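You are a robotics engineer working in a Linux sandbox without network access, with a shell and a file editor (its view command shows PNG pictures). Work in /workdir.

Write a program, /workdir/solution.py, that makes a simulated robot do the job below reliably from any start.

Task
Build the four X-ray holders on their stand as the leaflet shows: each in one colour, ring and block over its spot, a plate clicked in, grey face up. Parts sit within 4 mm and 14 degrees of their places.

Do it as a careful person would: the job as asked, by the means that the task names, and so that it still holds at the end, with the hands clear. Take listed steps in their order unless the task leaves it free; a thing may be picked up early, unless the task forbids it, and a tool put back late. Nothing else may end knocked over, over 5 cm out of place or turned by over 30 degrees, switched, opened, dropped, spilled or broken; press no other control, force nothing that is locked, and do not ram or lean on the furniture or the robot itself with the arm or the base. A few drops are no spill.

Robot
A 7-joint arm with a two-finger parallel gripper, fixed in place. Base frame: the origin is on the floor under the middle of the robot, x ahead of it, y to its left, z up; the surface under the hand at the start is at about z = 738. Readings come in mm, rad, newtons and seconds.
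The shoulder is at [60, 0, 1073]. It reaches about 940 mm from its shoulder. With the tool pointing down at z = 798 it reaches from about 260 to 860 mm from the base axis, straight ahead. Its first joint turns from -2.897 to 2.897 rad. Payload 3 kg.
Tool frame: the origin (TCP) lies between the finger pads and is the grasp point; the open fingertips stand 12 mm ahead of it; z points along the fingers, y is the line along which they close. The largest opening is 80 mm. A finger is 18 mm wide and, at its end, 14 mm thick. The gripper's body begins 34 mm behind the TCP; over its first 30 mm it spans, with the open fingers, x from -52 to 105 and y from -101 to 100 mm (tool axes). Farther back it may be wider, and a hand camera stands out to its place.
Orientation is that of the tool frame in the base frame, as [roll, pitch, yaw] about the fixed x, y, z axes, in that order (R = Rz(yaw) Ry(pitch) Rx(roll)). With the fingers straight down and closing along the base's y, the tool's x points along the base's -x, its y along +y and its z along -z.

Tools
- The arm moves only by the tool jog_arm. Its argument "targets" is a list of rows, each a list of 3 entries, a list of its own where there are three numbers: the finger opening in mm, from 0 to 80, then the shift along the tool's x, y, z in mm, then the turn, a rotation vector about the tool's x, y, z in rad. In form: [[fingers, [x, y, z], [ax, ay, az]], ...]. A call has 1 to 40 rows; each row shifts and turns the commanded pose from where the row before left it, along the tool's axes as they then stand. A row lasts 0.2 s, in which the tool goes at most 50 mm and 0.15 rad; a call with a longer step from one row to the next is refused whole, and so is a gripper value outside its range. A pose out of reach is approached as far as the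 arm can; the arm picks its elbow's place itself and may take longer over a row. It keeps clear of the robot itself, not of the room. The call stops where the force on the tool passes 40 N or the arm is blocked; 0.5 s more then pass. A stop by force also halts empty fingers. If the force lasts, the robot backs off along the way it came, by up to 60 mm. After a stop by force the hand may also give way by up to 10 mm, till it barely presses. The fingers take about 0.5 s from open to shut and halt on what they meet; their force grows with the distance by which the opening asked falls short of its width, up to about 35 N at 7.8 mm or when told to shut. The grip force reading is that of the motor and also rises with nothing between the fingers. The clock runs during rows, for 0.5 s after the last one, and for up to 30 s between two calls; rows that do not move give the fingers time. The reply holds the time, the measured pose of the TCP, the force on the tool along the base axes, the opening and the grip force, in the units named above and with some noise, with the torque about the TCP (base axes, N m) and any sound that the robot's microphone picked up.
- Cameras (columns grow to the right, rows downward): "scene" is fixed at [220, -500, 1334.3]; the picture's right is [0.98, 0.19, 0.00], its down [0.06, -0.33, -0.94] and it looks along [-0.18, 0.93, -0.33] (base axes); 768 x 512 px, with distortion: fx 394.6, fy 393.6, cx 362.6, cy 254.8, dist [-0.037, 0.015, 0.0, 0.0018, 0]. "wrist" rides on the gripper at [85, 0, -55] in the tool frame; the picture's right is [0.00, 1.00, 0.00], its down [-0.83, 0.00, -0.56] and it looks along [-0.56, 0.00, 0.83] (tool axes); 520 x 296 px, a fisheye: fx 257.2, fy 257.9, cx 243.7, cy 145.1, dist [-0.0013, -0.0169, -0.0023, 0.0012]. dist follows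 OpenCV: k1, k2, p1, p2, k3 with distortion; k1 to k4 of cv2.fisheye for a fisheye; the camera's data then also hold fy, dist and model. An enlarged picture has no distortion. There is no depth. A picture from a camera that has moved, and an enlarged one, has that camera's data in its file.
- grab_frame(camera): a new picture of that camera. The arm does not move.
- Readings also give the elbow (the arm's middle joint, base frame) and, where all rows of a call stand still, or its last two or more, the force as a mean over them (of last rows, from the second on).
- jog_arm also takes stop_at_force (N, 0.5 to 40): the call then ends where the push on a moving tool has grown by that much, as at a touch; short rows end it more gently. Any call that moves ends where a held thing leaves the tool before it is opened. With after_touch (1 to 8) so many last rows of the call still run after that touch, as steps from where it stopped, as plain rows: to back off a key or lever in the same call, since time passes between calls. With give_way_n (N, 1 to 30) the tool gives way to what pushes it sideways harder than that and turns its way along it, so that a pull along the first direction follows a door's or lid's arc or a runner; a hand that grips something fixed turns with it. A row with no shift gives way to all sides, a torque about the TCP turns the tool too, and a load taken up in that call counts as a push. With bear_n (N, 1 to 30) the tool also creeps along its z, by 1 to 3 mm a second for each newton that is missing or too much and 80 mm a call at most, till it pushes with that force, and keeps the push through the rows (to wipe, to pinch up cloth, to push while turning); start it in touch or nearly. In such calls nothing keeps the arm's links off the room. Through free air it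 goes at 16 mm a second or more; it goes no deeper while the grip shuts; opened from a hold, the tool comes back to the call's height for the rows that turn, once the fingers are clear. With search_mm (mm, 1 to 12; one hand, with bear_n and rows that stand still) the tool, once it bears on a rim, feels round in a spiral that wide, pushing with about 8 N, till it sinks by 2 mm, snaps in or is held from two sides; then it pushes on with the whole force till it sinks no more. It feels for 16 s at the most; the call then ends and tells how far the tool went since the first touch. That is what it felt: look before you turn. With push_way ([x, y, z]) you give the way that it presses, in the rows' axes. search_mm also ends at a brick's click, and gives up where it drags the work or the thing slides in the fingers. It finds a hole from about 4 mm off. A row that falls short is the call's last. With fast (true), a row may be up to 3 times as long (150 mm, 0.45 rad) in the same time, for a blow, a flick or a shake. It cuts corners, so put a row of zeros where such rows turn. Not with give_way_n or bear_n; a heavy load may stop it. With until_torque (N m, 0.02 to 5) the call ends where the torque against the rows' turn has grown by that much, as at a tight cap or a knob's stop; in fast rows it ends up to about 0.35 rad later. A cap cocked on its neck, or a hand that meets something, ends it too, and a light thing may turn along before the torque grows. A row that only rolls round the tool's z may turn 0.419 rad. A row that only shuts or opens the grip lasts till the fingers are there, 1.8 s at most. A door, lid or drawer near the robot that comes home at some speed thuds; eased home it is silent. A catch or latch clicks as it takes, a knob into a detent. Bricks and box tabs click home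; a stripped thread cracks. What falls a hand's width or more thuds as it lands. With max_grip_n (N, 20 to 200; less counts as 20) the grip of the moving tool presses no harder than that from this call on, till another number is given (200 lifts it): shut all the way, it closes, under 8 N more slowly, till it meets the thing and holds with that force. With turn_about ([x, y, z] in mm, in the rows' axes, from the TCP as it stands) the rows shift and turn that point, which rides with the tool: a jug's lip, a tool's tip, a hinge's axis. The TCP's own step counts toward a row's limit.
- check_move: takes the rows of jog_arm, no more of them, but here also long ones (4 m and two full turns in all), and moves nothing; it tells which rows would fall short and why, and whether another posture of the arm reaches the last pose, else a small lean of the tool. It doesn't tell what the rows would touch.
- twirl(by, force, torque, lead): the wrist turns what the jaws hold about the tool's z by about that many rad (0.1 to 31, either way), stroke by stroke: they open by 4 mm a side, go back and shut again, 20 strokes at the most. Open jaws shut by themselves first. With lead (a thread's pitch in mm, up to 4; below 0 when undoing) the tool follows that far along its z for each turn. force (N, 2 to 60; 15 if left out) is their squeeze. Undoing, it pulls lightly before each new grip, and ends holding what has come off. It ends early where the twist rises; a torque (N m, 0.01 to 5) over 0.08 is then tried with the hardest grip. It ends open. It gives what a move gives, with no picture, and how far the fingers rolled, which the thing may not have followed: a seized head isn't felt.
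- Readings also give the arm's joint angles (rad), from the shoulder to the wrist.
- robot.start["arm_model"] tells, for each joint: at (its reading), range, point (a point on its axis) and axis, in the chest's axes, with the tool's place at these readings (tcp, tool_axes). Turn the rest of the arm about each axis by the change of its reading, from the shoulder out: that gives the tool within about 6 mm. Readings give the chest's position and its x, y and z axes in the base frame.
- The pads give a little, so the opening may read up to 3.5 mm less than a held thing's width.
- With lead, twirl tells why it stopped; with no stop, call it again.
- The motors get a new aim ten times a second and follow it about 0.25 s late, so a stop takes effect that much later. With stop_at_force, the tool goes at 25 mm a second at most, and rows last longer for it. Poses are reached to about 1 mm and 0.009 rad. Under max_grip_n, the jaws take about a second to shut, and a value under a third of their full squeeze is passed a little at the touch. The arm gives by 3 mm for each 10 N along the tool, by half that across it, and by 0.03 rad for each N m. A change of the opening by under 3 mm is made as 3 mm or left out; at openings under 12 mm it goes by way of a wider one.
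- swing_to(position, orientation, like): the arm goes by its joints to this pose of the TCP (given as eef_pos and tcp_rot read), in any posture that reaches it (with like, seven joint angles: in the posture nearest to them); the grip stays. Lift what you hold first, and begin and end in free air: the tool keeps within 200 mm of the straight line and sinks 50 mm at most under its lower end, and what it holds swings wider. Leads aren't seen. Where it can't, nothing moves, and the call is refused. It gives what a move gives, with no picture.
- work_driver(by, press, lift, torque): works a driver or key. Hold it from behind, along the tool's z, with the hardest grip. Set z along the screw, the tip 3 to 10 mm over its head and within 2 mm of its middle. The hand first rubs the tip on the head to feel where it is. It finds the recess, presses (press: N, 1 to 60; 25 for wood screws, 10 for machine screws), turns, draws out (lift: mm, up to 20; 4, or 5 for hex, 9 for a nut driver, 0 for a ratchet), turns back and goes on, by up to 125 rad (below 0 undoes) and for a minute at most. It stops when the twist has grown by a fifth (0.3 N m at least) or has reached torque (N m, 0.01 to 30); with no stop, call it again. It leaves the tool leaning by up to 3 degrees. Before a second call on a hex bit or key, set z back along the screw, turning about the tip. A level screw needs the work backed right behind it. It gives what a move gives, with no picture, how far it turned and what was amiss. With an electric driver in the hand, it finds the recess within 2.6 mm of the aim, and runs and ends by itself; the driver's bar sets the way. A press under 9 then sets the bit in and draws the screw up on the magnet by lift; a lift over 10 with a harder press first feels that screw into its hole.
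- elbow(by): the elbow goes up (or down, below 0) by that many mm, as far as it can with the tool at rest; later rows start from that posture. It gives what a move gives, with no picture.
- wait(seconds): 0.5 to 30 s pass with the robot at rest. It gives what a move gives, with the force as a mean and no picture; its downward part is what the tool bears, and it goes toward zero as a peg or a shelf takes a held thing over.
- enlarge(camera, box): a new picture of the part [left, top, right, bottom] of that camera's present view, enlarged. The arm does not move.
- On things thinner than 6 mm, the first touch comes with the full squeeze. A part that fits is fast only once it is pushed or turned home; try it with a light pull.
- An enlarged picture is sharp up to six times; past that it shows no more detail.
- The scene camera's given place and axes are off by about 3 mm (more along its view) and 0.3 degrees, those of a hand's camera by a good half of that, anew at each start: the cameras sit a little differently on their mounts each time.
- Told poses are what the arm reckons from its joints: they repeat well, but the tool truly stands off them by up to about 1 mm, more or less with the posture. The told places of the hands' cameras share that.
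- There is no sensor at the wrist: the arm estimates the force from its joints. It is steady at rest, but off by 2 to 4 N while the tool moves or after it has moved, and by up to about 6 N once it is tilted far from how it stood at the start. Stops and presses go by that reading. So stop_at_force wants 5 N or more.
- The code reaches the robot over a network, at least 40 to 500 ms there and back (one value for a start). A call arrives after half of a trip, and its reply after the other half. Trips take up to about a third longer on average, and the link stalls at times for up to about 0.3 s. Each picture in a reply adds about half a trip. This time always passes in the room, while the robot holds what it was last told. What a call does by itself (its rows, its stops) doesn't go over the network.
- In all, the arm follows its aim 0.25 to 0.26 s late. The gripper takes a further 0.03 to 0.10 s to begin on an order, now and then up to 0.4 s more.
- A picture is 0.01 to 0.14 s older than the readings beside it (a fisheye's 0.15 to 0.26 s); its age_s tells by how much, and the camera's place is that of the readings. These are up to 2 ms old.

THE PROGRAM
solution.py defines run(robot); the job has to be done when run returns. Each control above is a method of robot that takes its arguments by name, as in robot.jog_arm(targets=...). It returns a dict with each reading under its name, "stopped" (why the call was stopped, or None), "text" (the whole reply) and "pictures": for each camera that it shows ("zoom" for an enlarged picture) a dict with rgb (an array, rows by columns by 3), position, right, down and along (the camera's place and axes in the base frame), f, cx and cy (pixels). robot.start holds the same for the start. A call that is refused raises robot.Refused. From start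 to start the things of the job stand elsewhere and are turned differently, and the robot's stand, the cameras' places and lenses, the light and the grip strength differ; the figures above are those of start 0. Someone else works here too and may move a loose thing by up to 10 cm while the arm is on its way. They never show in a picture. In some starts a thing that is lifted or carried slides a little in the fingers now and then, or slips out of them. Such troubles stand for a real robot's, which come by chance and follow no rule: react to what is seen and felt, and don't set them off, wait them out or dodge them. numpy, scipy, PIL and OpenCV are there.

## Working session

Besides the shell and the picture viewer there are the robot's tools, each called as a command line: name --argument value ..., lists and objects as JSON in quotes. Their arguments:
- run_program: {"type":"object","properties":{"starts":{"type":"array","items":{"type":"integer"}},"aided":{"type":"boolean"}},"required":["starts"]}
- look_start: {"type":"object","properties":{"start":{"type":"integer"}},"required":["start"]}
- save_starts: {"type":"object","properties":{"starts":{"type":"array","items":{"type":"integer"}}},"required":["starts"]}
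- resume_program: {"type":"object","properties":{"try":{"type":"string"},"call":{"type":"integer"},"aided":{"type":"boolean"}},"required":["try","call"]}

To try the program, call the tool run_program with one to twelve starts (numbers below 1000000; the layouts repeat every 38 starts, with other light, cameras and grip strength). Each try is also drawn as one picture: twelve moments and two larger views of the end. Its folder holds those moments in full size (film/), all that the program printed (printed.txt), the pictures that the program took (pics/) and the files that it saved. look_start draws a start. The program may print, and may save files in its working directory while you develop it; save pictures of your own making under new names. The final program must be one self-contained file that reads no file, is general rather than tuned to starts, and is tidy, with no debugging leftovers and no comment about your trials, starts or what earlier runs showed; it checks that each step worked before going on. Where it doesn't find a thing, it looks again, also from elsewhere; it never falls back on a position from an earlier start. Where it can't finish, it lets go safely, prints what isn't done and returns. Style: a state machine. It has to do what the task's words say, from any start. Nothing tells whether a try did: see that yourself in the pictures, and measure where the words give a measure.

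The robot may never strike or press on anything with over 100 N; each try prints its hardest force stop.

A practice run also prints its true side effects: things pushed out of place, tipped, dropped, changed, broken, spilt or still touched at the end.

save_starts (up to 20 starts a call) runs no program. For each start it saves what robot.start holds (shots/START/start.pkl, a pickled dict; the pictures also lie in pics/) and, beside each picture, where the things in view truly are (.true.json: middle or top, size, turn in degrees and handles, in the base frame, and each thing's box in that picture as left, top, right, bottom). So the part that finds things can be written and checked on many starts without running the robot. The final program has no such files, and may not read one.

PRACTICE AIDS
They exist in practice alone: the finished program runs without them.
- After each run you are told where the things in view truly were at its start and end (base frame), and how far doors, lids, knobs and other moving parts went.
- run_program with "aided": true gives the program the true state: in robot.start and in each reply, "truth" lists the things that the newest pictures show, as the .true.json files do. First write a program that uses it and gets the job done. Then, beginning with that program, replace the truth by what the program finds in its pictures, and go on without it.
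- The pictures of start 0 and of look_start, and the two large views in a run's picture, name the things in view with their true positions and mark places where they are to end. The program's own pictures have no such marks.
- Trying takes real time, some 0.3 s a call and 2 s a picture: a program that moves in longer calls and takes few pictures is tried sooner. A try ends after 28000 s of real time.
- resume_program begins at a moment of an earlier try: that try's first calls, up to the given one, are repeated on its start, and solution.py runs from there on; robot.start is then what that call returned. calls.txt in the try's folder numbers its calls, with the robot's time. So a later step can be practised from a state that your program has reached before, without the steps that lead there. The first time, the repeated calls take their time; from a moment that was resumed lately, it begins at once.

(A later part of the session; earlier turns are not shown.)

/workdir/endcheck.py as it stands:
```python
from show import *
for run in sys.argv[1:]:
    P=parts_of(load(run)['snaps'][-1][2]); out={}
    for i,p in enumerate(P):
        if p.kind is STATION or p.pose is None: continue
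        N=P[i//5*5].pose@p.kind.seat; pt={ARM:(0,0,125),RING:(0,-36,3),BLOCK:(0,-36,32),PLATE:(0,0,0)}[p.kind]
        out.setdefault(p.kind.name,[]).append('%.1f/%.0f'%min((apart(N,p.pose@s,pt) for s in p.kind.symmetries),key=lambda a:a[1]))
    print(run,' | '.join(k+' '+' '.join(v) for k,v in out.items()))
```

```bash
cd /workdir && cat src/30_vision.py src/32_fit.py
```

```text
# ---------------------------------------------------------------- pictures

HUES = {"teal": (180, 26), "orange": (26, 26), "purple": (272, 28), "green": (128, 27)}
MOUNT = np.array([[0, -0.8268, -0.5625, 84.2], [1, 0, 0, 0], [0, -0.5625, 0.8268, -55], [0, 0, 0, 1]])
CAMERA_SLOPE = angle(MOUNT[:3, 2], Z)


def sample(image, uv):
    """The image at pixel places of any shape; 0 outside it."""
    flat = np.asarray(uv, np.float32).reshape(-1, 2)
    grid = np.vstack([flat, np.zeros((1000 - len(flat) % 1000, 2), np.float32)]).reshape(-1, 1000, 2)
    values = cv2.remap(image, grid, None, cv2.INTER_LINEAR).reshape(-1, *image.shape[2:])
    return values[:len(flat)].reshape(*np.shape(uv)[:-1], *image.shape[2:])


class Lens:
    """Maps between the hand camera's own axes and its pixels."""

    def __init__(self, data):
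        self.focal = np.array([data["f"], data.get("fy", data["f"])], float)
        self.centre = np.array([data["cx"], data["cy"]], float)
        self.size = np.array(data["rgb"].shape[1::-1])
        self.bend = np.r_[np.array(data["dist"])[::-1], 1] if data.get("model") == "fisheye" else None

    def pixels(self, points):
        xy, depth = points[..., :2], points[..., 2:]
        if self.bend is None:
            return xy / np.maximum(depth, 1e-3) * self.focal + self.centre
        off = norm(xy, axis=-1, keepdims=True) + 1e-9
        ray = np.arctan2(off, depth)
        return xy / off * ray * np.polyval(self.bend, np.minimum(ray, 1.5) ** 2) * self.focal + self.centre

    def rays(self, uv):
        xy = (np.asarray(uv, float) - self.centre) / self.focal
        if self.bend is not None:
            ray = bent = norm(xy, axis=-1, keepdims=True) + 1e-9
            for _ in range(5):
                ray = bent / np.polyval(self.bend, ray ** 2)
            xy = xy / bent * np.tan(np.minimum(ray, 1.5))
        return unit(np.concatenate([xy, np.ones_like(xy[..., :1])], -1))

    def shows(self, uv, border=0):
        return ((uv >= border) & (uv <= self.size - 1 - border)).all(-1)


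class Picture:
    """A picture of the hand camera, with the pose of the tool when it was taken."""

    def __init__(self, data, frame, mount, white):
        self.lens = Lens(data)
        told = shift(*data["position"])
        told[:3, :3] = Rotation.from_matrix(np.c_[data["right"], data["down"], data["along"]]).as_matrix()
        self.tool = frame @ told @ inv(MOUNT)
        self.set_mount(mount)
        self.rgb = cv2.GaussianBlur(data["rgb"].astype(np.float32), (0, 0), 0.8) / np.float32(white)
        self.fingers, self.hiders = [], []
        self.maps = {}

    def set_mount(self, mount):
        self.pose = self.tool @ mount
        self.eye = self.pose[:3, 3]

    def pixels(self, points):
        return self.lens.pixels((np.asarray(points, float) - self.eye) @ self.pose[:3, :3])

    def rays(self, uv):
        return self.lens.rays(uv) @ self.pose[:3, :3].T

    def at_height(self, uv, z):
        rays = self.rays(uv)
        return self.eye + rays * (z - self.eye[2]) / np.minimum(rays[..., 2:], -1e-3)

    def likeness(self, colour):
        """For each pixel, how much it looks like that colour, from 0 to 1."""
        if colour not in self.maps:
            hue, saturation, value = cv2.split(cv2.cvtColor(self.rgb, cv2.COLOR_RGB2HSV))
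            strength = saturation * value / (value + 15)
            if colour in HUES:
                middle, width = HUES[colour]
                off = np.abs((hue - middle + 180) % 360 - 180)
                like = np.clip((width - off) / 10 + 0.5, 0, 1) * np.clip((strength - 0.15) / 0.16, 0, 1)
            else:
                like = np.clip((0.36 - strength) / 0.12, 0, 1)
            self.maps[colour] = like
        return self.maps[colour]


class Edges:
    """Where the outline of a body at a guessed pose really lies in a picture.

    A "light" face doesn't show edge-on. Of "lit metal" only the upper side shows, and its width is known less well.
    """

    def __init__(self, picture, shape, colour, pose, reach, hiders):
        self.picture, self.colour = picture, colour
        eye, leeway = (place(pose, shape.middle) + 15 * Z, 1.7) if colour == "lit metal" else (picture.eye, 1)
        points, out = shape.outline(place(inv(pose), eye))
        world, beside = place(pose, points), place(pose, points + 0.5 * out)
        seen = picture.lens.shows(picture.pixels(world), 4)
        seen &= colour != "light" or angle(unit(eye - pose[:3, 3]), pose[:3, 2]) < 78
        seen &= ~hidden(hiders, picture.eye, np.vstack([world, beside])).reshape(2, -1).any(0)
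        self.points, world, beside = points[seen], world[seen], beside[seen]
        uv = picture.pixels(world)
        along = picture.pixels(world + np.cross(unit(world - eye), beside - world)) - uv
        across = picture.pixels(beside) - uv
        self.normals = unit(along[:, ::-1] * [1, -1])
        self.normals *= np.sign((self.normals * across).sum(1, keepdims=True))
        self.scale = 2 * leeway * np.median(norm(across, axis=1)) if len(uv) else 1.0
        self.uv, self.found = self.search(uv, colour, int(np.clip(reach * self.scale, 3, 60)))

    def search(self, uv, colour, reach):
        steps = np.arange(-reach - 3, reach + 4)
        lines = uv[:, None] + steps[:, None] * self.normals[:, None]
        side = (self.normals[:, ::-1] * [1, -1])[:, None]
        rgb = sum(sample(self.picture.rgb, lines + k * side) for k in (-1.5, 0, 1.5)) / 3
        like = sample(self.picture.likeness(colour), lines)
        slope = norm(rgb[:, 2:] - rgb[:, :-2], axis=2)
        before, here, after = slope[:, 1:-3], slope[:, 2:-2], slope[:, 3:-1]
        inner, outer, light = like[:, :-6], like[:, 6:], rgb.mean(2) + 10
        if colour in HUES:
            score = np.clip(inner - 0.7 * outer, 0, 1) * here / (here + 6)
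        elif colour == "light":
            score = inner * np.clip(1.6 - 2 * light[:, 6:] / light[:, :-6], 0, 1) * here / (here + 10)
        elif colour == "dark":
            score = inner * np.clip(7.7 - 8 * light[:, :-6] / light[:, 6:], 0, 1) * here / (here + 4)
        else:
            score = (here - 3) / (here + 8)
        inside = self.picture.lens.shows(lines)
        score = score * (here >= before) * (here > after) * inside[:, :-6] * inside[:, 6:]
        best = (score / (1 + 2 * (steps[3:-3] / reach) ** 2)).argmax(1)
        a, b, c, score = (v[np.arange(len(uv)), best] for v in (before, here, after, score))
        offset = best - reach + np.clip(0.5 * (a - c) / (a - 2 * b + c - 1e-6), -0.5, 0.5)
        return uv + offset[:, None] * self.normals, np.where(score > 0.16, score, 0)

    def errors(self, pose, camera_step=None):
        """The distances in mm from the outline at that pose to the edges."""
        camera = self.picture.pose if camera_step is None else self.picture.pose @ camera_step
        uv = self.picture.lens.pixels(place(inv(camera) @ pose, self.points))
        return ((uv - self.uv) * self.normals).sum(1) / self.scale


def solve(errors, weights, spread, offset, width):
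    """A robust least-squares step. The unknowns stand at offset from a guess that is good to spread."""
    size = np.minimum(spread, 1) * 1e-3
    base = errors(0 * size)
    slopes = np.stack([(errors(step) - base) / step.sum() for step in np.diag(size)], 1)
    step = 0 * size
    for _ in range(5):
        w = weights / (1 + ((base + slopes @ step) / width) ** 2) ** 2 / (0.3 + width) ** 2
        step = -np.linalg.solve(slopes.T * w @ slopes + np.diag(spread ** -2.0),
                                slopes.T * w @ base + offset * spread ** -2.0)
    return step


Fit = namedtuple("Fit", "pose share length")
NO_FIT = Fit(None, 0, np.inf)
NARROW, WIDE = (3.5, 2.5, 1.5, 1, 0.7, 0.5), (7, 5, 3.5, 2.5, 1.5, 1, 0.7)
WIDEST = (20, 14, 10) + WIDE
POSTURE_ERROR = (2.5, 2.5, 2, 0.005, 0.005, 0.005)
POSSIBLE, LIKELY, SURE = 0.5, 0.62, 0.85


def merit(found):
    """The length of outline that was matched, less what was not."""
    return found.length * (2.5 * found.share - 1.5)


def trace(pictures, looks, pose, reach):
    return [Edges(picture, shape, colour, pose, reach,
                  picture.hiders + [(other, pose) for other, _ in looks if other is not shape])
            for picture in pictures for shape, colour in looks]


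def trust(edges):
    return np.concatenate([0.2 * e.found * min(1, e.scale / 3) ** 2 for e in edges])


def judge(edges, pose):
    """How much of the outline in view lies on an edge, with each colour counting alike."""
    good = {}
    for e in edges:
        good.setdefault(e.colour, []).extend((e.found > 0) & (np.abs(e.errors(pose)) < 0.4 + 0.7 / e.scale))
    return Fit(pose, np.mean([sum(on) / max(len(on), 20) for on in good.values()]), sum(map(len, good.values())))


def fit(pictures, looks, pose, spread, reaches=WIDE, frame=None):
    """Fits a body's outline to the pictures. Its pose may be off by spread along and about frame's axes."""
    frame = pose @ shift(*looks[0][0].middle) if frame is None else frame
    within, offset = inv(frame) @ pose, np.zeros(6)

    def errors(step):
        moved = frame @ nudge(offset + step) @ within
        return np.concatenate([e.errors(moved) for e in edges])

    for reach in reaches:
        edges = trace(pictures, looks, pose, reach)
        offset += solve(errors, trust(edges), np.array(spread, float), offset, reach / 2)
        pose = frame @ nudge(offset) @ within
    return judge(edges, pose)


def fit_mount(pictures, looks):
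    """Fits the level stand, near the origin, and the camera's true place on the hand to pictures from all sides."""
    spread, offset = np.array([20, 20, 20, 0.001, 0.001, 0.1, 5, 5, 8, 0.01, 0.01, 0.01]), np.zeros(12)

    def errors(step):
        stand, camera = nudge((offset + step)[:6]), inv(nudge(offset[6:])) @ nudge((offset + step)[6:])
        return np.concatenate([e.errors(stand, camera) for e in edges])

    for reach in WIDEST:
        edges = trace(pictures, looks, nudge(offset[:6]), reach)
        offset += solve(errors, trust(edges), spread, offset, reach / 2)
        for picture in pictures:
            picture.set_mount(MOUNT @ nudge(offset[6:]))
    return judge(edges, nudge(offset[:6])), MOUNT @ nudge(offset[6:])


# ---------------------------------------------------------------- searching the pictures

def plane_grid(frame, half, cell):
    """A square grid of points in the frame's x-y plane."""
    x, y = np.meshgrid(*[np.arange(-round(half / cell), round(half / cell) + 1) * cell] * 2)
    return place(frame, np.stack([x, y, 0 * x], -1))


def guess_stand(picture, height):
    """The stand's pose and its colours from left to right, by the row of four spots."""
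    cell = 4.0
    grid = plane_grid(shift(*picture.at_height(picture.lens.centre, height)), 500, cell)
    off = norm(plane_grid(np.eye(4), 36, cell), axis=-1)
    spot, round_it = off < SPOT_RADIUS - 3, (off > SPOT_RADIUS + 4) & (off < 37)
    kernel = np.float32(spot / spot.sum() - round_it / round_it.sum())
    maps = {c: cv2.filter2D(sample(picture.likeness(c), picture.pixels(grid)), -1, kernel) for c in HUES}
    peaks = []
    for score in maps.values():
        rows, columns = np.nonzero((score > 0.3) & (score >= cv2.dilate(score, np.ones((9, 9)))))
        peaks += list(grid[rows, columns])
    best, guess = 1.6, None
    for (a, b), (i, j) in itertools.product(itertools.permutations(peaks, 2), itertools.combinations(SOCKETS_X, 2)):
        if abs(norm(b - a) / (j - i) - 1) > 0.15 or np.cross(b - a, a)[2] < 0:
            continue
        spots = np.array([a + (b - a) * (x - i) / (j - i) for x in SOCKETS_X])
        scores = {c: sample(score, (spots - grid[0, 0])[:, :2] / cell) for c, score in maps.items()}
        for colours in itertools.permutations(HUES):
            total = sum(scores[c][k] for k, c in enumerate(colours))
            if total > best:
                middle = picture.eye + (spots.mean(0) - picture.eye) * (j - i) / norm(b - a)
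                pose = shift(*middle) @ tip_onto(X, unit(b - a)) @ shift(0, -SPOT_Y, -STAND_Z)
                best, guess = total, (pose, colours)
    return guess


def cover(picture, bodies):
    """The pixels that the bodies take up."""
    mask = np.zeros(picture.rgb.shape[:2], np.uint8)
    for shape, pose in bodies:
        for piece in shape.pieces:
            uv = picture.pixels(place(pose, piece))
            if np.abs(uv).max() < 1e4:
                cv2.fillConvexPoly(mask, cv2.convexHull(uv.round().astype(np.int32)), 1)
    return cv2.dilate(mask, np.ones((5, 5), np.uint8)) > 0


def on_bench(points):
    """Whether points lie over the open part of the bench."""
    x, y, z = np.moveaxis(points, -1, 0)
    behind = ((np.abs(x - 22) < 215) & (y > 75 + 0.5 * z)) | ((x < -250) & (y > 80))
    return (np.abs(x) < WALL_X) & (y > -345) & (y < 340) & ~behind


def blobs(picture, others, colour, areas):
    """The middles of the patches of a colour that no known body explains, at the height that the other pictures tell."""
    mask, *masks = (np.uint8((p.likeness(colour) > 0.5) & ~cover(p, p.hiders)) for p in [picture] + others)
    count, labels = cv2.connectedComponents(cv2.dilate(mask, np.ones((5, 5), np.uint8)))
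    sizes, heights = np.bincount(labels[mask > 0], minlength=count), np.arange(BENCH_Z, 180, 2)
    for label in np.argsort(-sizes)[:8]:
        if sizes[label] <= 20:
            return
        pixels = np.argwhere((labels == label) & (mask > 0))[:, ::-1]
        uv = pixels.mean(0)
        lying = ground(picture.at_height(uv, 7)) + 7
        layers = picture.at_height(pixels[::1 + len(pixels) // 200], heights[:, None, None])
        scores = sum((sample(m, p.pixels(layers)).mean(1) for p, m in zip(others, masks)), -np.abs(heights - lying) / 2000)
        raised = [heights[scores.argmax()]] if scores.max() > 0.3 and heights[scores.argmax()] > lying + 4 else []
        for height in raised + [lying]:
            point, rays = picture.at_height(uv, height), picture.rays([uv, uv + [1, 0], uv + [0, 1]])
            area = sizes[label] * norm(np.cross(*(rays[1:] - rays[0]))) * norm(point - picture.eye) ** 2
            if on_bench(point) and areas[0] < area < areas[1]:
                yield point


def guess_by_shape(picture, part, point):
    """The poses near a point in which a ring or block best fills the patch of its colour."""
    cell, kind = 2.0, part.kind
    facing = shift(*point) @ tip_onto(Z, unit(point - picture.eye))
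    half = round((kind.solid.radius + 4) / cell)
    grid = plane_grid(facing, half * cell + 40, cell)
    worth = np.where(cover(picture, picture.hiders), 0, 2 * picture.likeness(part.colour) - 1).astype(np.float32)
    seen = sample(worth, picture.pixels(grid))
    downs = [(down, 1.1) for down in kind.rests + [-Z]] + [(down, 1.0) for down in sphere(70)]
    guesses = []
    for down, favour in downs:
        lying = tip_onto(down, -Z) @ shift(*-kind.solid.middle)
        for yaw in rad(np.arange(0, 360, 15)):
            pose = turn(Z * yaw) @ lying
            columns, rows = ((place(pose, kind.fine) @ facing[:3, :2]) / cell + half).round().astype(int).T
            shadow = np.zeros((2 * half + 1,) * 2, np.float32)
            shadow[rows, columns] = 1
            shadow *= cv2.blur(shadow, (3, 3)) ** 3
            _, score, _, (column, row) = cv2.minMaxLoc(cv2.matchTemplate(seen, shadow, cv2.TM_CCORR))
            guesses.append((score * favour, shift(*grid[row + half, column + half]) @ pose))
    guesses.sort(key=lambda guess: -guess[0])
    chosen = []
    for score, pose in guesses[:80]:
        if score > max(25, 0.7 * guesses[0][0]) and all(apart(pose, other)[1] > 24 for other in chosen):
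            chosen.append(pose)
    return chosen[:8]


def guess_lying_arm(pictures, collar):
    """The poses of an arm with its collar at that point, by the straight edges of its shaft."""
    slopes, yaws = (a.ravel() for a in np.meshgrid(rad(np.arange(3, 80, 7)), rad(np.arange(0, 360, 1.5))))
    ways = np.c_[np.cos(yaws) * np.cos(slopes), np.sin(yaws) * np.cos(slopes), np.sin(slopes)]
    shafts = collar + ways[:, None] * np.r_[-45:-9:3, 12:46:3][:, None]
    scores = -0.01 * slopes - (shafts[:, 0, 2] < ground(shafts[:, 0]) - 4)
    for picture in pictures:
        across = unit(np.cross(ways, collar - picture.eye))[:, None]
        left, a, b, right = (np.log(sample(picture.rgb, picture.pixels(shafts + k * across)).mean(-1) + 10)
                             for k in (-4, -1, 1, 4))
        contrast = np.maximum(*(np.minimum(np.abs(inner - left), np.abs(inner - right)) for inner in (a, b)))
        scores = scores + np.minimum(contrast, 0.15).mean(1)
    chosen = []
    for way in ways[np.argsort(-scores)[:150]]:
        if all(8 < angle(way, other) < 172 for other in chosen):
            chosen.append(way)
    return [square_up(shift(*collar) @ tip_onto(Z, way) @ shift(*-COLLAR)) for way in chosen[:6]]


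def square_up(pose):
    """An arm's pose rolled so that its sides are upright, as the fingers will take them."""
    pose = pose.copy()
    pose[:3, 0] = unit(np.cross(Z, pose[:3, 2]))
    pose[:3, 1] = np.cross(pose[:3, 2], pose[:3, 0])
    return pose


def guess_plates(picture, known):
    """Yields the possible poses for each four-cornered patch that may be a plate's light face or dark back."""
    light, patches = picture.rgb.mean(2), []
    for level, side in itertools.product(np.geomspace(10, 220, 36), (1, -1)):
        mask = np.uint8((side * (light - level) > 0) & ~known)
        for contour in cv2.findContours(mask, cv2.RETR_LIST, cv2.CHAIN_APPROX_NONE)[0]:
            if -1e5 < cv2.contourArea(contour, oriented=True) < -120:
                patches.append(square_patch(picture.rays(contour[:, 0])) + (side,))
    taken = []
    for misfit, facing, stretch, side in sorted(patches, key=lambda patch: patch[0] - 0.05 * patch[3]):
        if misfit > 0.12 or any(angle(facing[:3, 2], other) < 2.5 for other in taken):
            continue
        poses = []
        for axes, lean in itertools.product((stretch, stretch[:, ::-1] * [1, -1]), (1, -1)):
            axes = axes / ((11.9, 16.9) if side > 0 else (16.3, 21.3))
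            _, (scale, least), (_, slant) = np.linalg.svd(axes)
            x, y = np.vstack([axes / scale, lean * np.sqrt(1 - (least / scale) ** 2) * slant]).T * [[1], [-side]]
            pose = shift(z=1 / scale)
            pose[:3, :3] = np.c_[x, y, np.cross(x, y)]
            pose = shift(*picture.eye) @ facing @ pose
            if on_bench(pose[:3, 3]) and -60 < pose[2, 3] < 190:
                level = about(pose[:3, 3], tip_onto(pose[:3, 2], side * Z)) @ pose
                poses += [pose, grounded(picture, PLATE, pose), grounded(picture, PLATE, level)]
        if poses:
            taken.append(facing[:3, 2])
            yield poses


def square_patch(rays):
    """For the rays to a patch's outline: how unlike a slanted square it is, axes that face it, and its half sides."""
    facing = tip_onto(Z, unit(rays.mean(0)))
    flat = rays @ facing[:3, :2] / (rays @ facing[:3, 2:3])
    moments = cv2.moments(np.float32(1000 * flat))
    area, x, y, xx, xy, yy = (moments[name] for name in ("m00", "m10", "m01", "mu20", "mu11", "mu02"))
    middle, stretch = np.array([x, y]) / area / 1000, np.linalg.cholesky(np.array([[xx, xy], [xy, yy]]) * 3 / area) / 1000
    square = (flat - middle) @ inv(stretch).T
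    askew = turn(Z * np.angle(-np.mean((square @ [1, 1j]) ** 4)) / 4)[:2, :2]
    misfit = np.abs(np.abs(square @ askew).max(1) - 1).mean() * 2
    return misfit, facing @ tip_onto(Z, unit(np.r_[middle, 1])), stretch @ askew


def grounded(picture, kind, pose):
    """The pose, slid along the line of sight till the part touches the ground."""
    sight = unit(place(pose, kind.solid.middle) - picture.eye)
    for _ in range(2):
        points = place(pose, kind.solid.corners)
        pose = shift(*sight * (points[:, 2] - ground(points)).min() / max(-sight[2], 0.2)) @ pose
    return pose


def ranged(pictures, eye, part, pose):
    """The pose, slid along the line of sight from the eye to where the pictures show the part's colour."""
    shape, colour = part.looks(pose)[0]
    if colour not in HUES:
        return pose
    steps = np.outer(np.arange(-180, 31, 3), unit(place(pose, shape.middle) - eye))
    points = place(pose, shape.points[::3]) + steps[:, None]
    scores = sum(sample(picture.likeness(colour), picture.pixels(points)).mean(1) for picture in pictures)
    return shift(*steps[(scores - norm(steps, axis=1) / 1000).argmax()]) @ pose


def guesses(picture, others, part):
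    """Yields a list of likely poses for each place where the picture seems to show a loose part."""
    kind = part.kind
    if kind is ARM:
        for point in blobs(picture, others, part.colour, (50, 330)):
            yield guess_lying_arm([picture] + others, point)
    elif kind is PLATE:
        yield from guess_plates(picture, cover(picture, [body for body in picture.hiders if body[0] is kind.solid]))
    else:
        for point in blobs(picture, others, part.colour, (250, 6000)):
            poses = guess_by_shape(picture, part, point)
            yield poses if point[2] > ground(point) + 30 else [grounded(picture, kind, pose) for pose in poses]


def fit_loose(pictures, part, pose):
    twins = [pose @ twin for twin in part.kind.fallen.twins if part.kind.has_fallen(pose)]
    return max((fit(pictures, part.looks(pose), start, part.kind.slack) for start in [pose] + twins), key=merit)


def fit_near(pictures, part, pose, spread, frame):
    """Fits a part whose pose is known to that spread. If it doesn't match, the arm's own error is allowed for."""
    near = fit(pictures, part.looks(pose), pose, spread, NARROW, frame)
    if near.share > SURE:
        return near
    far = fit(pictures, part.looks(pose), pose, np.hypot(spread, POSTURE_ERROR), (5,) + NARROW, frame)
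    return far if far.share > max(near.share + 0.1, LIKELY) else near


def fit_seated(pictures, part):
    return fit_near(pictures, part, part.seat(), part.kind.play, part.seat())


def fit_again(pictures, part, pose):
    """Refines a pose that has been measured before. An arm's thin outline may change it less."""
    spread = np.array([0.6, 0.6, 0.3, 0.008, 0.008, 0.008]) * (1 if part.kind is ARM else 2)
    return fit_near(pictures, part, pose, spread, shift(*place(pose, part.kind.looks[0][0].middle)))


def finds(pictures, part):
    """Yields fits of a loose part to all the pictures: at its usual places, then where one of them seems to show it."""
    solid = part.kind.solid
    taken = [pose for shape, pose in pictures[0].hiders if shape is solid]
    for pose in part.kind.stores + ([part.seat()] if part.base.done else []):
        in_view = any(picture.lens.shows(picture.pixels(place(pose, solid.middle)), 30) for picture in pictures)
        if in_view and all(apart(pose, other, solid.middle)[0] > 25 for other in taken):
            yield fit_loose(pictures, part, pose)
    for picture in pictures:
        others = [other for other in pictures if other is not picture]
        for poses in guesses(picture, others, part):
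            fits = sorted((fit_loose([picture], part, pose) for pose in poses), key=merit, reverse=True)
            for k, seen in enumerate(fits):
                if seen.share > POSSIBLE and all(sum(apart(seen.pose, other.pose)) > 12 for other in fits[:k]):
                    yield fit_loose(pictures, part, ranged(others, picture.eye, part, seen.pose))


def best_of(fits, enough):
    """The best of the fits, of which no more are made once one matches well enough."""
    best = NO_FIT
    for found in fits:
        best = max(best, found, key=merit)
        if best.share > enough:
            break
    return best
```

```bash
cd /workdir && ls runs | tail -15 && ./py endcheck.py $(ls runs | grep ^032) ; for r in runs/032*; do echo == $r; cat $r/printed.txt | head -30; done
```

```text
028_start18
028_start19
029_start52
029_start54
029_start57
030_start47
030_start52
032_start78
032_start79
032_start86
032_start87
032_start88
032_start91
032_start94
032_start95
032_start78 arm 1.1/0 1.1/0 1.2/0 1.8/0 | ring 2.2/3 2.2/2 2.1/3 2.3/2 | block 2.7/2 2.9/2 2.9/2 3.2/2 | plate 2.6/2 2.8/2 2.8/2 3.3/2
032_start79 arm 1.1/0 0.8/0 0.5/0 0.6/0 | ring 2.2/3 2.0/3 1.9/3 1.8/3 | block 3.0/2 2.9/2 2.3/2 2.3/2 | plate 2.9/2 2.8/2 2.3/2 2.5/2
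032_start86 arm 0.4/0 0.7/0 1.1/0 0.5/0 | ring 2.2/3 2.3/3 2.1/2 2.1/2 | block 2.6/2 2.7/2 3.0/2 2.4/2 | plate 2.7/3 2.7/2 3.0/2 2.3/2
032_start87 arm 0.7/0 0.3/0 0.6/0 0.4/0 | ring 2.1/3 2.3/3 2.0/3 2.3/3 | block 2.9/2 2.5/2 2.6/2 2.5/2 | plate 2.7/2 2.4/2 2.4/2 2.3/2
032_start88 arm 0.9/0 0.4/0 0.8/0 0.9/0 | ring 1.7/2 2.3/3 2.2/3 2.3/3 | block 2.5/2 2.3/2 2.7/2 2.8/2 | plate 2.4/2 2.2/2 2.4/2 2.7/2
032_start91 arm 0.3/0 0.8/0 0.5/0 0.6/0 | ring 2.0/3 2.1/3 2.1/3 2.2/3 | block 2.1/2 2.6/2 2.5/2 2.4/2 | plate 2.0/2 2.5/2 2.4/2 2.4/2
032_start94 arm 0.6/0 0.6/0 0.7/0 0.6/0 | ring 2.5/3 2.0/2 2.2/2 2.0/2 | block 2.5/2 2.6/2 2.6/2 2.5/2 | plate 2.5/2 2.5/2 2.5/2 2.5/2
032_start95 arm 1.0/0 0.6/0 0.5/0 0.6/0 | ring 2.3/3 1.8/2 2.2/3 2.2/3 | block 2.4/2 2.5/2 2.6/2 2.6/2 | plate 2.4/2 2.5/2 2.5/2 2.6/2
== runs/032_start78
GRASP, the teal holder's block: the fingers met something
GRASP, the teal holder's block: the fingers met something
GRASP, the teal holder's block: the fingers met something
LAY_DOWN, the orange holder's block: the arm stopped on its way
All four holders are built.
== runs/032_start79
All four holders are built.
== runs/032_start86
CARRY, the purple holder's ring: the arm stopped on its way
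GRASP, the purple holder's ring: the arm stopped on its way
LAY_DOWN, the teal holder's block: the arm stopped on its way
LAY_DOWN, the green holder's block: the arm stopped on its way
All four holders are built.
== runs/032_start87
GRASP, the green holder's ring: it has moved
All four holders are built.
== runs/032_start88
GRASP, the orange holder's block: the arm stopped on its way
LAY_DOWN, the purple holder's block: the arm stopped on its way
All four holders are built.
== runs/032_start91
GRASP, the green holder's ring: it has moved
GRASP, the orange holder's plate: the arm stopped on its way
LAY_DOWN, the orange holder's plate: it does not lie in the fingers as it should
All four holders are built.
== runs/032_start94
CARRY, the orange holder's ring: the arm stopped on its way
LAY_DOWN, the orange holder's ring: swing_to was refused: it found no way there; nothing moved
All four holders are built.
== runs/032_start95
All four holders are built.
```

```bash
cd /workdir && cat st.sh; for r in 032_start78 032_start94 032_start86 032_start88; do echo == $r; ./st.sh $r; done; cat src/90_dev.py | head -120
```

```text
#!/bin/bash
# compact state sequence of a run
python3 - "$1" <<'P'
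import re,sys,glob
t=open(glob.glob(f'/workdir/runs/{sys.argv[1]}*/detail.txt')[0]).read(); last=None; out=''
for l in t.split('\n'):
    m=re.match(r"([A-Z_]+) (?:the (\w+) holder's (\w+))? ?calls (\d+)-(\d+)",l)
    if m:
        if m.group(2,3)!=last: out+='\n%s %s #%s:'%m.group(2,3,4); last=m.group(2,3)
        out+=' '+m.group(1)
    elif l.startswith('!!'): out+=' <<'+l[3:].strip().split(': ')[-1][:70]+'>>'
out=out.replace(' LOCATE PLAN GRASP CARRY ALIGN INSERT VERIFY',' ok').replace(' LOCATE PLAN GRASP LAY_DOWN',' relay')
print(re.sub(r'(: ok)\n',r'\1; ',out))
P
== 032_start78

None None #0: FIND_STAND CALIBRATE SURVEY
orange arm #88: ok; green arm #121: ok; teal arm #154: ok; purple arm #187: ok; purple ring #220: ok; teal ring #253: ok; green ring #286: relay ok
orange ring #341: ok; green block #374: ok; purple block #408: ok; teal block #441: LOCATE PLAN GRASP <<the fingers met something>> RECOVER LOCATE PLAN GRASP <<the fingers met something>> RECOVER LOCATE PLAN GRASP <<the fingers met something>> RECOVER LOCATE PLAN SHOVE relay ok
orange block #552: relay <<the arm stopped on its way>> RECOVER LOCATE SURVEY ok
orange plate #619: ok; teal plate #656: ok; green plate #693: ok; purple plate #730: ok; green plate #768: INSPECT PARK <<All four holders are built.>>
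== 032_start94

None None #0: FIND_STAND CALIBRATE SURVEY
orange arm #86: ok; green arm #119: ok; teal arm #152: ok; purple arm #185: ok; teal ring #218: relay ok
green ring #273: relay ok
orange ring #328: LOCATE PLAN GRASP CARRY <<the arm stopped on its way>> RECOVER LOCATE SURVEY
purple ring #359: relay ok
orange ring #418: relay <<it found no way there; nothing moved>> RECOVER LAY_DOWN ok
green block #482: ok; orange block #516: relay ok
purple block #570: ok; teal block #604: ok; orange plate #637: ok; teal plate #674: ok; purple plate #711: ok; green plate #747: ok INSPECT PARK <<All four holders are built.>>
== 032_start86

None None #0: FIND_STAND CALIBRATE SURVEY SEARCH
green arm #104: ok; orange arm #137: ok; purple arm #170: ok; teal arm #203: ok; teal ring #236: ok; purple ring #269: LOCATE PLAN GRASP CARRY <<the arm stopped on its way>> RECOVER LOCATE SURVEY LOCATE PLAN GRASP <<the arm stopped on its way>> RECOVER LOCATE SURVEY ok
orange ring #371: ok; green ring #404: relay ok
orange block #460: ok; purple block #493: relay ok
teal block #547: relay <<the arm stopped on its way>> RECOVER LOCATE SURVEY ok
green block #615: relay <<the arm stopped on its way>> RECOVER LOCATE SURVEY relay ok
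orange plate #706: ok; teal plate #744: ok; purple plate #781: ok; green plate #819: ok INSPECT PARK <<All four holders are built.>>
== 032_start88

None None #0: FIND_STAND CALIBRATE SURVEY
orange arm #86: ok; green arm #119: ok; teal arm #152: ok; purple arm #185: ok; purple ring #218: ok; green ring #251: relay ok
orange ring #306: ok; teal ring #339: relay ok
green block #394: ok; orange block #427: LOCATE PLAN GRASP <<the arm stopped on its way>> RECOVER LOCATE SURVEY ok
teal block #490: ok; purple block #523: LOCATE PLAN GRASP CARRY ALIGN LAY_DOWN <<the arm stopped on its way>> RECOVER LOCATE SURVEY ok
teal plate #595: ok PRESS VERIFY
orange plate #652: ok; purple plate #688: ok; green plate #723: ok INSPECT PARK <<All four holders are built.>>


# ================= development logging =================
import pickle, time, traceback
np.set_printoptions(suppress=True, linewidth=200, precision=2)
LOG = []
import builtins, io
DETAIL = io.StringIO()
def dprint(*a): builtins.print(*a, file=DETAIL)
def PRINT(*a): dprint('!!', *a); builtins.print(*a)
print = PRINT
OPT = dict(verbose=1, stop=None, resume=None)
def fmt(T): return '%s r%s' % (T[:3, 3].round(2), np.degrees(rotvec(T)).round(1))
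class Spy:
    def __init__(s, robot): s.r = robot; s.start = robot.start; s.Refused = robot.Refused; s.n = OPT.get('call', 0); s.last = robot.start; s.truth = robot.start.get('truth')
    def __getattr__(s, name):
        def f(**kw):
            s.n += 1
            r = getattr(s.r, name)(**kw)
            if r.get('truth'): s.truth = r['truth']
            if name in ('grab_frame', 'enlarge'): s.data = list(r['pictures'].values())[0]
            else: s.last = r
            return r
        return f
_photo = Hand.photo
def photo(self, points=None):
    p = _photo(self, points); d = dict(self.robot.data); d['rgb'] = cv2.imencode('.png', np.ascontiguousarray(d['rgb']))[1]
    p.entry = dict(data=d, frame=self.frame, mount=self.mount, white=self.white, width=self.width, n=self.robot.n, fits=[], snap=snap(JOB), state=JOB.now, part=str(JOB.part))
    LOG.append(p.entry); p.index = len(LOG) - 1
    return p
Hand.photo = photo
_call = Hand.call
RNG = np.random.default_rng(0)
def call(self, control, **kw):
    p = OPT.get('chaos', {}).get(JOB.part.kind.name, 0) if JOB.held is not None and self.width > 0.6 and JOB.part.tries < 5 and JOB.now in ('GRASP', 'CARRY', 'ALIGN') else 0
    if control != 'wait' and RNG.random() < p * (1 if control == 'swing_to' else 0.04 if JOB.now == 'ALIGN' else 0.3):
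        if control == 'swing_to':
            q = self.joints + (np.array(kw['like']) - self.joints) * RNG.uniform(.1, 1); T = forward(q[None])[0][0]
            _call(self, control, position=T[:3, 3].tolist(), like=q.tolist(), orientation=Rotation.from_matrix(T[:3, :3]).as_euler('xyz').tolist())
        else: _call(self, control, **dict(kw, targets=kw['targets'][:RNG.integers(1, len(kw['targets']) + 1)]))
        z = [0, 0, 0]; _call(self, 'jog_arm', targets=[[min(80, self.width + 14), z, z]] * 3 + [[0, z, z]] * 2)
        self.aim, self.steady = self.pose, False
        PRINT('  CHAOS #%d drops %s at %s, w %.1f' % (self.robot.n, JOB.part, self.pose[:3, 3].round(), self.width)); return False
    ok = _call(self, control, **kw); r = self.robot.last
    extra = [l for l in r['text'].split('\n') if l.split(':')[0] not in BASEKEYS and not l.startswith('stopped')]
    if OPT['verbose'] > 1 or not ok or extra or (OPT['verbose'] and JOB.now in ('INSERT', 'PRESS')):
        dprint('    #%d %s t%.1f at %s F%s w%.1f %s %s' % (self.robot.n, control, r['clock'], self.pose[:3, 3].round(1), (np.array(r['force']) @ self.frame[:3, :3]).round(1), r['width'], r['stopped'] or '', extra or ''))
    return ok
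Hand.call = call
BASEKEYS = ['stops so far', 'clock', 'eef_pos', 'tcp_rot', 'force', 'moment', 'width', 'finger_force', 'joint angles', 'elbow', 'chest position', 'chest axes', 'mean force', "joints allow a turn about the tool's z of"]
_fit = fit
def fit(pictures, looks, *a, **k):
    f = _fit(pictures, looks, *a, **k)
    name = next((k.name for k in STEPS + (STATION,) if looks[0][0] in [s for s, _ in k.looks + k.fallen.looks]), 'stand')
    for p in pictures:
        if hasattr(p, 'entry'): p.entry['fits'].append((name, looks[0][1], f.pose, f.share, f.length))
    FITS.append((name, looks[0][1], [getattr(p, 'index', -1) for p in pictures], f))
    return f
FITS = []
def snap(j):
    return dict(parts=[(p.kind.name, p.colour, None if p.pose is None else p.pose.tolist(), bool(p.done), p.tries) for p in j.parts],
                frame=j.hand.frame.tolist(), mount=j.hand.mount.tolist(), aim=j.hand.aim.tolist(), opening=j.hand.opening,
                part=j.parts.index(j.part) if j.part in j.parts else None, held=None if j.held is None else j.held.tolist(),
                width=j.pick.grasp.width if j.pick else 0)
def restore(j, s):
    j.hand.work_in(np.array(s['frame'])); j.hand.mount = np.array(s['mount']); j.hand.aim = np.array(s['aim']); j.hand.opening = s['opening']
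    j.parts = [p for k, c, T, d, t in s['parts'] if k == 'socket' for p in holder(c, np.array(T))]
    for p, (k, c, T, d, t) in zip(j.parts, s['parts']): p.pose, p.done, p.tries = None if T is None else np.array(T), d, t
    j.part = None if s['part'] is None else j.parts[s['part']]
    j.held = None if s['held'] is None else np.array(s['held'])
    for p in j.parts: p.latched |= p.done
    if j.part and j.part.base.done: j.grasps = j.room(*j.holder_of(j.part)).mounting(j.part, [g for g in j.part.kind.grasps if g.final])
    j.pick = Pick(0, Grasp(np.eye(4) if j.held is None else inv(j.held), s['width'], 0, True), None, 0, 0, 0)
SNAPS = []
class Stop(Exception): pass
def wrap(name):
    inner = getattr(Job, name.lower())
    def outer(self):
        self.now = name; t = time.process_time(); n = self.hand.robot.n; FITS.clear(); SNAPS.append((n, name, snap(self)))
        if OPT['stop'] and OPT['stop'](self, name): raise Stop
        try: return inner(self)
        finally:
            if name != 'CHOOSE':
                dprint('%s %s calls %d-%d t%.0f cpu %.1f' % (name, self.part or '', n, self.hand.robot.n, self.hand.robot.last.get('clock', 0), time.process_time() - t))
            groups = {}
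            for k, c, idx, f in FITS: groups.setdefault((k, c, tuple(idx)), []).append(f)
            for (k, c, idx), fs in groups.items():
                f = max(fs, key=merit); dprint('    fit %s %s pics %s x%d share %.2f n%d %s' % (c, k, list(idx), len(fs), f.share, f.length, fmt(f.pose)))
            if name == 'PLAN' and self.pick:
                g = self.pick.grasp; dprint('    pick cost %.1f opening %.0f tilt %.0f pad %s dir %s tumble %s' % (self.pick.cost, self.pick.opening, tilt(self.pick.pose @ g.tool), place(g.tool, 3 * Z).round(1), g.tool[:3, 2].round(2), not g.final))
            if name == 'ALIGN' and self.held is not None: dprint('    held vs grasp', fmt(self.pick.grasp.tool @ self.held), 'seat', fmt(self.part.seat()), 'now', fmt(self.hand.pose @ self.held))
            if name in ('VERIFY', 'LOCATE', 'SEARCH', 'SURVEY', 'ALIGN') and self.hand.robot.truth and self.part:
                for t in self.hand.robot.truth:
                    c = place(inv(self.hand.frame), t['centre']); p = self.part; T = self.hand.pose @ self.held if self.held is not None else p.pose
                    if t['name'].endswith(p.kind.name) and (t['name'].startswith(p.colour) or p.kind is PLATE and (T is None or norm(c - T[:3, 3]) < 30)):
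                        dprint('    TRUTH', c.round(1), 'tilt', t['tilt'], 'mine', None if T is None else place(T, p.kind.solid.middle).round(1))
    setattr(Job, name.lower(), outer)
for _s in State:
    if hasattr(Job, _s.name.lower()): wrap(_s.name)
def run(robot):
    global JOB, RNG
    RNG = np.random.default_rng(OPT.get('seed', 0) + int(abs(robot.start['eef_pos'][0]) * 10))
    LOG.clear(); SNAPS.clear()
    JOB = Job(Spy(robot)); JOB.now = ''
    try:
        if OPT['resume']:
            name, s = OPT['resume']; restore(JOB, s); JOB.hand.photo()
            if OPT.get('script'): OPT['script'](JOB)
            else:
                JOB.find_stand = lambda: State[name]; JOB.run()
        else: JOB.run()
    except Stop: PRINT('STOPPED by dev')
    except Exception: PRINT(traceback.format_exc())
    finally:
        dprint('frame', twist(JOB.hand.frame).round(4).tolist(), 'mount', twist(inv(MOUNT) @ JOB.hand.mount).round(4).tolist())
        open('detail.txt', 'w').write(DETAIL.getvalue()); DETAIL.seek(0); DETAIL.truncate()
        pickle.dump(dict(log=LOG, snaps=SNAPS), open('log.pkl', 'wb'))
```

```bash
cd /workdir && awk '/LOCATE the teal holder.s block/{f=1} f{print; n++} n>75{exit}' runs/032_start78/detail.txt | cut -c1-220; echo ...; grep -n "green holder's plate" runs/032_start78/detail.txt; tail -50 runs/032_start78/detail.txt | cut -c1-200
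```

```text
LOCATE the teal holder's block calls 441-447 t629 cpu 4.3
    fit teal block pics [104, 103] x5 share 0.78 n462 [ 355.01 -164.98    0.01] r[ -91.1  -27.3 -120.4]
    fit teal block pics [104] x4 share 0.83 n207 [ 355.19 -164.39   -0.85] r[ -90.7  -26.8 -120.3]
    fit teal block pics [103] x6 share 0.72 n253 [ 353.98 -165.63    1.66] r[ -91.5  -28.  -121.7]
    TRUTH [ 354.3 -132.5    5.6] tilt 74 mine [ 355.1 -132.2    5.6]
PLAN the teal holder's block calls 447-447 t629 cpu 1.3
    pick cost 125.2 opening 38 tilt 33 pad [ 8.   1.8 16.5] dir [-0.87 -0.5   0.  ] tumble True
    #452 jog_arm t642.7 at [ 368.3 -162.2   18.6] F[-0.5  2.   1.4] w38.1 stopped in row 3: the force on the tool changed by as much as was asked; the commanded pose now lies on the row's line, as far along as the tool g
GRASP the teal holder's block calls 447-452 t643 cpu 0.1
    fit teal block pics [105] x1 share 1.00 n146 [ 354.78 -164.91    0.42] r[ -91.1  -27.6 -120.2]
!! GRASP, the teal holder's block: the fingers met something
RECOVER the teal holder's block calls 452-454 t645 cpu 0.0
LOCATE the teal holder's block calls 454-461 t654 cpu 4.8
    fit teal block pics [107, 106] x7 share 0.84 n447 [ 354.96 -164.86   -0.07] r[ -90.8  -27.3 -120.4]
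    fit teal block pics [107] x11 share 0.84 n224 [ 354.74 -164.61   -0.77] r[ -90.9  -27.5 -120.3]
    fit teal block pics [106] x4 share 0.83 n209 [ 355.12 -164.24   -1.21] r[ -90.3  -26.5 -120.3]
    TRUTH [ 354.3 -132.5    5.6] tilt 74 mine [ 355.  -132.1    5.6]
PLAN the teal holder's block calls 461-461 t654 cpu 0.4
    pick cost 125.2 opening 38 tilt 33 pad [ 8.   1.8 16.5] dir [-0.87 -0.5   0.  ] tumble True
    #466 jog_arm t666.3 at [ 367.9 -161.8   18.3] F[2.9 3.  2.2] w37.8 stopped in row 3: the force on the tool changed by as much as was asked; the commanded pose now lies on the row's line, as far along as the tool got 
GRASP the teal holder's block calls 461-466 t666 cpu 0.1
    fit teal block pics [108] x1 share 1.00 n146 [ 354.61 -164.9     0.36] r[ -91.1  -27.6 -120.1]
!! GRASP, the teal holder's block: the fingers met something
RECOVER the teal holder's block calls 466-468 t669 cpu 0.0
LOCATE the teal holder's block calls 468-475 t680 cpu 4.8
    fit teal block pics [110, 109] x6 share 0.77 n443 [ 354.62 -165.06    0.55] r[ -90.8  -27.2 -120.7]
    fit teal block pics [110] x5 share 0.75 n255 [ 354.92 -164.91    0.27] r[ -91.2  -27.6 -120.7]
    fit teal block pics [109] x6 share 0.82 n190 [ 355.35 -165.48   -0.73] r[ -91.   -27.6 -121. ]
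    TRUTH [ 354.3 -132.5    5.6] tilt 74 mine [ 354.8 -132.3    5.6]
PLAN the teal holder's block calls 475-475 t680 cpu 0.5
    pick cost 125.3 opening 38 tilt 33 pad [ 8.   1.8 16.5] dir [-0.87 -0.5   0.  ] tumble True
    #480 jog_arm t694.3 at [ 368.2 -162.    17.7] F[0.8 2.  4.9] w38.1 stopped in row 5: the force on the tool changed by as much as was asked; the commanded pose now lies on the row's line, as far along as the tool got 
GRASP the teal holder's block calls 475-480 t694 cpu 0.1
    fit teal block pics [111] x1 share 1.00 n145 [ 354.65 -164.83    0.46] r[ -91.1  -27.5 -120.2]
!! GRASP, the teal holder's block: the fingers met something
RECOVER the teal holder's block calls 480-482 t697 cpu 0.0
LOCATE the teal holder's block calls 482-489 t706 cpu 4.4
    fit teal block pics [113, 112] x5 share 0.78 n462 [ 354.92 -165.17    0.17] r[ -91.   -27.3 -120.6]
    fit teal block pics [113] x4 share 0.83 n207 [ 355.07 -164.48   -0.83] r[ -90.7  -26.9 -120.4]
    fit teal block pics [112] x6 share 0.72 n253 [ 355.09 -165.2    -0.12] r[ -91.1  -27.4 -120.6]
    TRUTH [ 354.3 -132.5    5.6] tilt 74 mine [ 355.1 -132.4    5.6]
PLAN the teal holder's block calls 489-489 t706 cpu 0.0
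    pick cost 125.3 opening 38 tilt 33 pad [ 8.   1.8 16.5] dir [-0.87 -0.5   0.  ] tumble True
    #494 jog_arm t726.0 at [ 371.7 -137.2    4.1] F[ 2.8 -0.7  1.3] w0.0 stopped in row 9: the force on the tool changed by as much as was asked; the commanded pose now lies on the row's line, as far along as the tool go
SHOVE the teal holder's block calls 489-495 t727 cpu 3.6
LOCATE the teal holder's block calls 495-502 t739 cpu 4.2
    fit teal block pics [115, 114] x5 share 0.81 n482 [ 341.53 -184.48    0.43] r[ -95.9  -21.9 -119.5]
    fit teal block pics [115] x3 share 0.79 n224 [ 341.47 -183.04   -1.8 ] r[ -95.2  -18.8 -117. ]
    fit teal block pics [114] x2 share 0.79 n255 [ 341.84 -184.42   -0.02] r[ -95.8  -22.  -119.5]
    TRUTH [ 344.2 -152.4    6.6] tilt 77 mine [ 344.1 -151.9    6.9]
PLAN the teal holder's block calls 502-502 t739 cpu 0.4
    pick cost 122.7 opening 26 tilt 17 pad [14.6  0.  13.4] dir [-0.87  0.   -0.5 ] tumble True
GRASP the teal holder's block calls 502-509 t756 cpu 0.1
    fit teal block pics [116] x1 share 0.98 n273 [ 341.31 -184.55    0.87] r[ -96.   -22.  -119.6]
LAY_DOWN the teal holder's block calls 509-518 t771 cpu 0.3
    fit teal block pics [117] x1 share 0.93 n246 [ 340.14 -184.63   35.58] r[ -96.3  -22.3 -119.1]
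LOCATE the teal holder's block calls 518-524 t778 cpu 1.4
    fit teal block pics [119, 118] x2 share 0.97 n536 [ 235.28 -206.95    2.43] r[ 27.7  -7.8 -30. ]
    fit teal block pics [119] x7 share 0.98 n272 [ 234.92 -206.76    2.12] r[ 28.1  -7.5 -29.9]
    TRUTH [ 218.2 -236.1    5.6] tilt 29 mine [ 218.4 -235.3    6.5]
PLAN the teal holder's block calls 524-524 t778 cpu 0.6
    pick cost 12.3 opening 36 tilt 4 pad [ 0.   2.4 24.2] dir [ 0.   -0.41 -0.91] tumble False
GRASP the teal holder's block calls 524-531 t792 cpu 0.1
    fit teal block pics [120] x1 share 1.00 n243 [ 235.39 -207.37    2.63] r[ 27.9  -7.8 -30. ]
CARRY the teal holder's block calls 531-534 t798 cpu 1.0
ALIGN the teal holder's block calls 534-541 t804 cpu 0.3
    fit teal block pics [121] x1 share 0.99 n225 [-116.63   -1.66  160.22] r[ 0.3 -0.3 -0.2]
    fit teal arm pics [121] x2 share 0.63 n55 [-116.     -0.07   14.01] r[ 0.4 -0.1 -0. ]
    fit teal block pics [122] x1 share 1.00 n225 [-116.8    -0.92  146.55] r[ 0.3 -0.3 -0.2]
    fit teal arm pics [122] x2 share 0.62 n45 [-116.14   -0.18   13.98] r[ 0.4 -0.1 -0. ]
    held vs grasp [ 0.19 -0.43  0.34] r[ 0.1  0.2 -0.1] seat [-117.23   -0.82  116.8 ] r[ 0.4 -0.1 -0. ] now [-117.84   -0.88  141.49] r[ 0.4 -0.2 -0.2]
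    TRUTH [-117.9  -28.7  160.6] tilt 1 mine [-118.   -28.3  160.2]
    #542 jog_arm t805.9 at [-117.7    3.3  142.7] F[1.2 1.3 4.4] w22.1  
    #543 jog_arm t807.2 at [-117.7    3.3  141.9] F[0.6 1.7 2.3] w32.0  
    #544 jog_arm t808.2 at [-117.8    3.3  171.2] F[0.2 1.3 0.3] w32.0  
INSERT the teal holder's block calls 541-544 t808 cpu 0.0
...
462:LOCATE the green holder's plate calls 693-699 t1014 cpu 0.3
465:PLAN the green holder's plate calls 699-699 t1014 cpu 0.7
467:GRASP the green holder's plate calls 699-706 t1026 cpu 0.1
469:CARRY the green holder's plate calls 706-709 t1030 cpu 0.1
470:ALIGN the green holder's plate calls 709-716 t1035 cpu 0.2
485:INSERT the green holder's plate calls 716-724 t1044 cpu 0.0
486:VERIFY the green holder's plate calls 724-730 t1052 cpu 0.5
523:INSPECT the green holder's plate calls 768-792 t1137 cpu 1.9
540:PARK the green holder's plate calls 792-793 t1139 cpu 0.0
    fit light plate pics [163, 162] x1 share 1.00 n308 [  38.93 -133.44   10.3 ] r[ 0.1 -0.  -0.2]
    TRUTH [  38.9 -134.     9.6] tilt 0 mine [  38.9 -133.4   10.3]
PLAN the purple holder's plate calls 736-736 t1060 cpu 0.8
    pick cost 0.7 opening 47 tilt 0 pad [0.  0.  3.5] dir [ 0.  0. -1.] tumble False
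GRASP the purple holder's plate calls 736-743 t1072 cpu 0.1
    fit light plate pics [164] x1 share 1.00 n154 [  39.27 -133.56   10.25] r[ 0.1 -0.  -0.2]
CARRY the purple holder's plate calls 743-746 t1076 cpu 0.1
ALIGN the purple holder's plate calls 746-753 t1082 cpu 0.2
    fit light plate pics [165] x1 share 1.00 n154 [ 39.28 -37.54 176.76] r[1.9 0.1 0.2]
    fit purple block pics [165] x1 share 0.96 n154 [ 39.14  -1.18 116.49] r[ 2.1  0.2 -0. ]
    fit light plate pics [166] x1 share 1.00 n154 [ 39.22 -38.27 162.6 ] r[2.1 0.2 0.2]
    fit purple block pics [166] x1 share 1.00 n86 [ 39.04  -1.04 116.43] r[ 2.1  0.2 -0.1]
    held vs grasp [ 0.32 -0.06 -0.59] r[ 0.1 -0.   0.1] seat [ 39.08 -38.28 149.7 ] r[ 2.1  0.2 -0.1] now [ 39.27 -38.26 156.11] r[2.1 0.2 0.2]
    TRUTH [ 39.3 -39.  155.6] tilt 2 mine [ 39.3 -38.3 156.1]
    #754 jog_arm t1082.8 at [ 39.1 -38.1 158.4] F[1.3 1.5 2. ] w32.3 stopped in row 3: the force on the tool changed by as much as was asked; the commanded pose now lies on the row's line, as far alon
    #755 jog_arm t1083.8 at [ 39.1 -37.8 157.9] F[1.1 0.5 5.8] w32.3  
    #756 jog_arm t1084.9 at [ 39.5 -37.3 158. ] F[ 1.2 -1.1  9.7] w32.3  
    #757 jog_arm t1085.9 at [ 39.6 -37.6 157.9] F[ 1.3 -1.9 13. ] w32.3  
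    #758 jog_arm t1086.8 at [ 39.9 -37.3 157.9] F[ 1.1 -2.9 18.6] w32.3  
    #759 jog_arm t1088.3 at [ 39.5 -38.  154. ] F[ 1.7 -2.8 17. ] w32.3  ['heard: snap']
    #760 jog_arm t1089.1 at [ 39.8 -38.5 155.1] F[1.6 1.1 4. ] w32.3  
    #761 jog_arm t1090.2 at [ 39.5 -38.1 154. ] F[1.1 2.6 2.1] w36.5  
    #762 jog_arm t1091.2 at [ 39.5 -38.1 183.7] F[ 1.9  3.2 -1.1] w36.5  
INSERT the purple holder's plate calls 753-762 t1091 cpu 0.0
VERIFY the purple holder's plate calls 762-768 t1100 cpu 0.5
    fit purple ring pics [167, 168] x2 share 0.91 n416 [39.06 -0.89 66.68] r[2.4 0.6 0.1]
    fit purple arm pics [167, 168] x2 share 0.80 n107 [38.85 -1.4  13.88] r[ 0.2  0.1 -0. ]
    fit purple block pics [167, 168] x1 share 0.96 n239 [ 39.24  -1.96 116.58] r[1.8 0.3 0.3]
    fit light plate pics [167, 168] x1 share 1.00 n308 [ 39.78 -39.02 150.28] r[2.1 0.2 0.2]
    TRUTH [ 39.3 -39.  149.6] tilt 2 mine [ 39.8 -39.  150.3]
INSPECT the green holder's plate calls 768-792 t1137 cpu 1.9
    fit teal ring pics [169, 170] x2 share 0.95 n412 [-117.61    0.07   66.59] r[ 2.5 -0.5 -0.3]
    fit teal arm pics [169, 170] x1 share 0.88 n105 [-117.18    0.01   14.03] r[ 0.2 -0.3 -0. ]
    fit teal block pics [169, 170] x1 share 0.99 n240 [-117.94   -0.74  116.72] r[ 2.1 -0.3 -0.2]
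    fit light plate pics [169, 170] x1 share 1.00 n308 [-118.19  -37.9   150.13] r[ 2.2 -0.4 -0. ]
    fit orange ring pics [171, 172] x2 share 0.96 n415 [-39.49  -0.44  66.41] r[ 2.5 -0.5 -0.3]
    fit orange arm pics [171, 172] x2 share 0.87 n107 [-39.43  -0.75  13.77] r[ 0.2 -0.   0. ]
    fit orange block pics [171, 172] x1 share 1.00 n234 [-39.52  -1.25 116.48] r[ 2.  -0.2 -0.2]
    fit light plate pics [171, 172] x1 share 1.00 n308 [-39.74 -38.41 149.98] r[ 2.2 -0.4 -0.3]
    fit purple ring pics [173, 174] x2 share 0.92 n415 [38.97 -0.59 66.54] r[2.4 0.6 0. ]
    fit purple arm pics [173, 174] x2 share 0.88 n108 [38.77 -1.   13.66] r[ 0.1  0.1 -0. ]
    fit purple block pics [173, 174] x1 share 0.95 n235 [ 39.22  -1.34 116.38] r[1.9 0.3 0.4]
    fit light plate pics [173, 174] x1 share 1.00 n308 [ 39.68 -38.58 150.13] r[2.2 0.2 0.2]
    fit green ring pics [175, 176] x2 share 0.91 n413 [116.96  -0.99  66.63] r[ 2.6  0.1 -0.6]
    fit green arm pics [175, 176] x2 share 0.81 n110 [116.75  -1.39  13.67] r[ 0.2  0.1 -0.1]
    fit green block pics [175, 176] x1 share 0.98 n242 [117.12  -1.84 116.42] r[ 2.   0.3 -0.1]
    fit light plate pics [175, 176] x1 share 1.00 n308 [117.08 -39.22 150.25] r[ 2.2  0.1 -0.2]
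PARK the green holder's plate calls 792-793 t1139 cpu 0.0
!! All four holders are built.
frame [489.7605, 525.6967, 759.3953, -0.0001, -0.0, -0.6394] mount [-0.8911, -0.923, -4.1516, 0.003, -0.0012, 0.0016]
```

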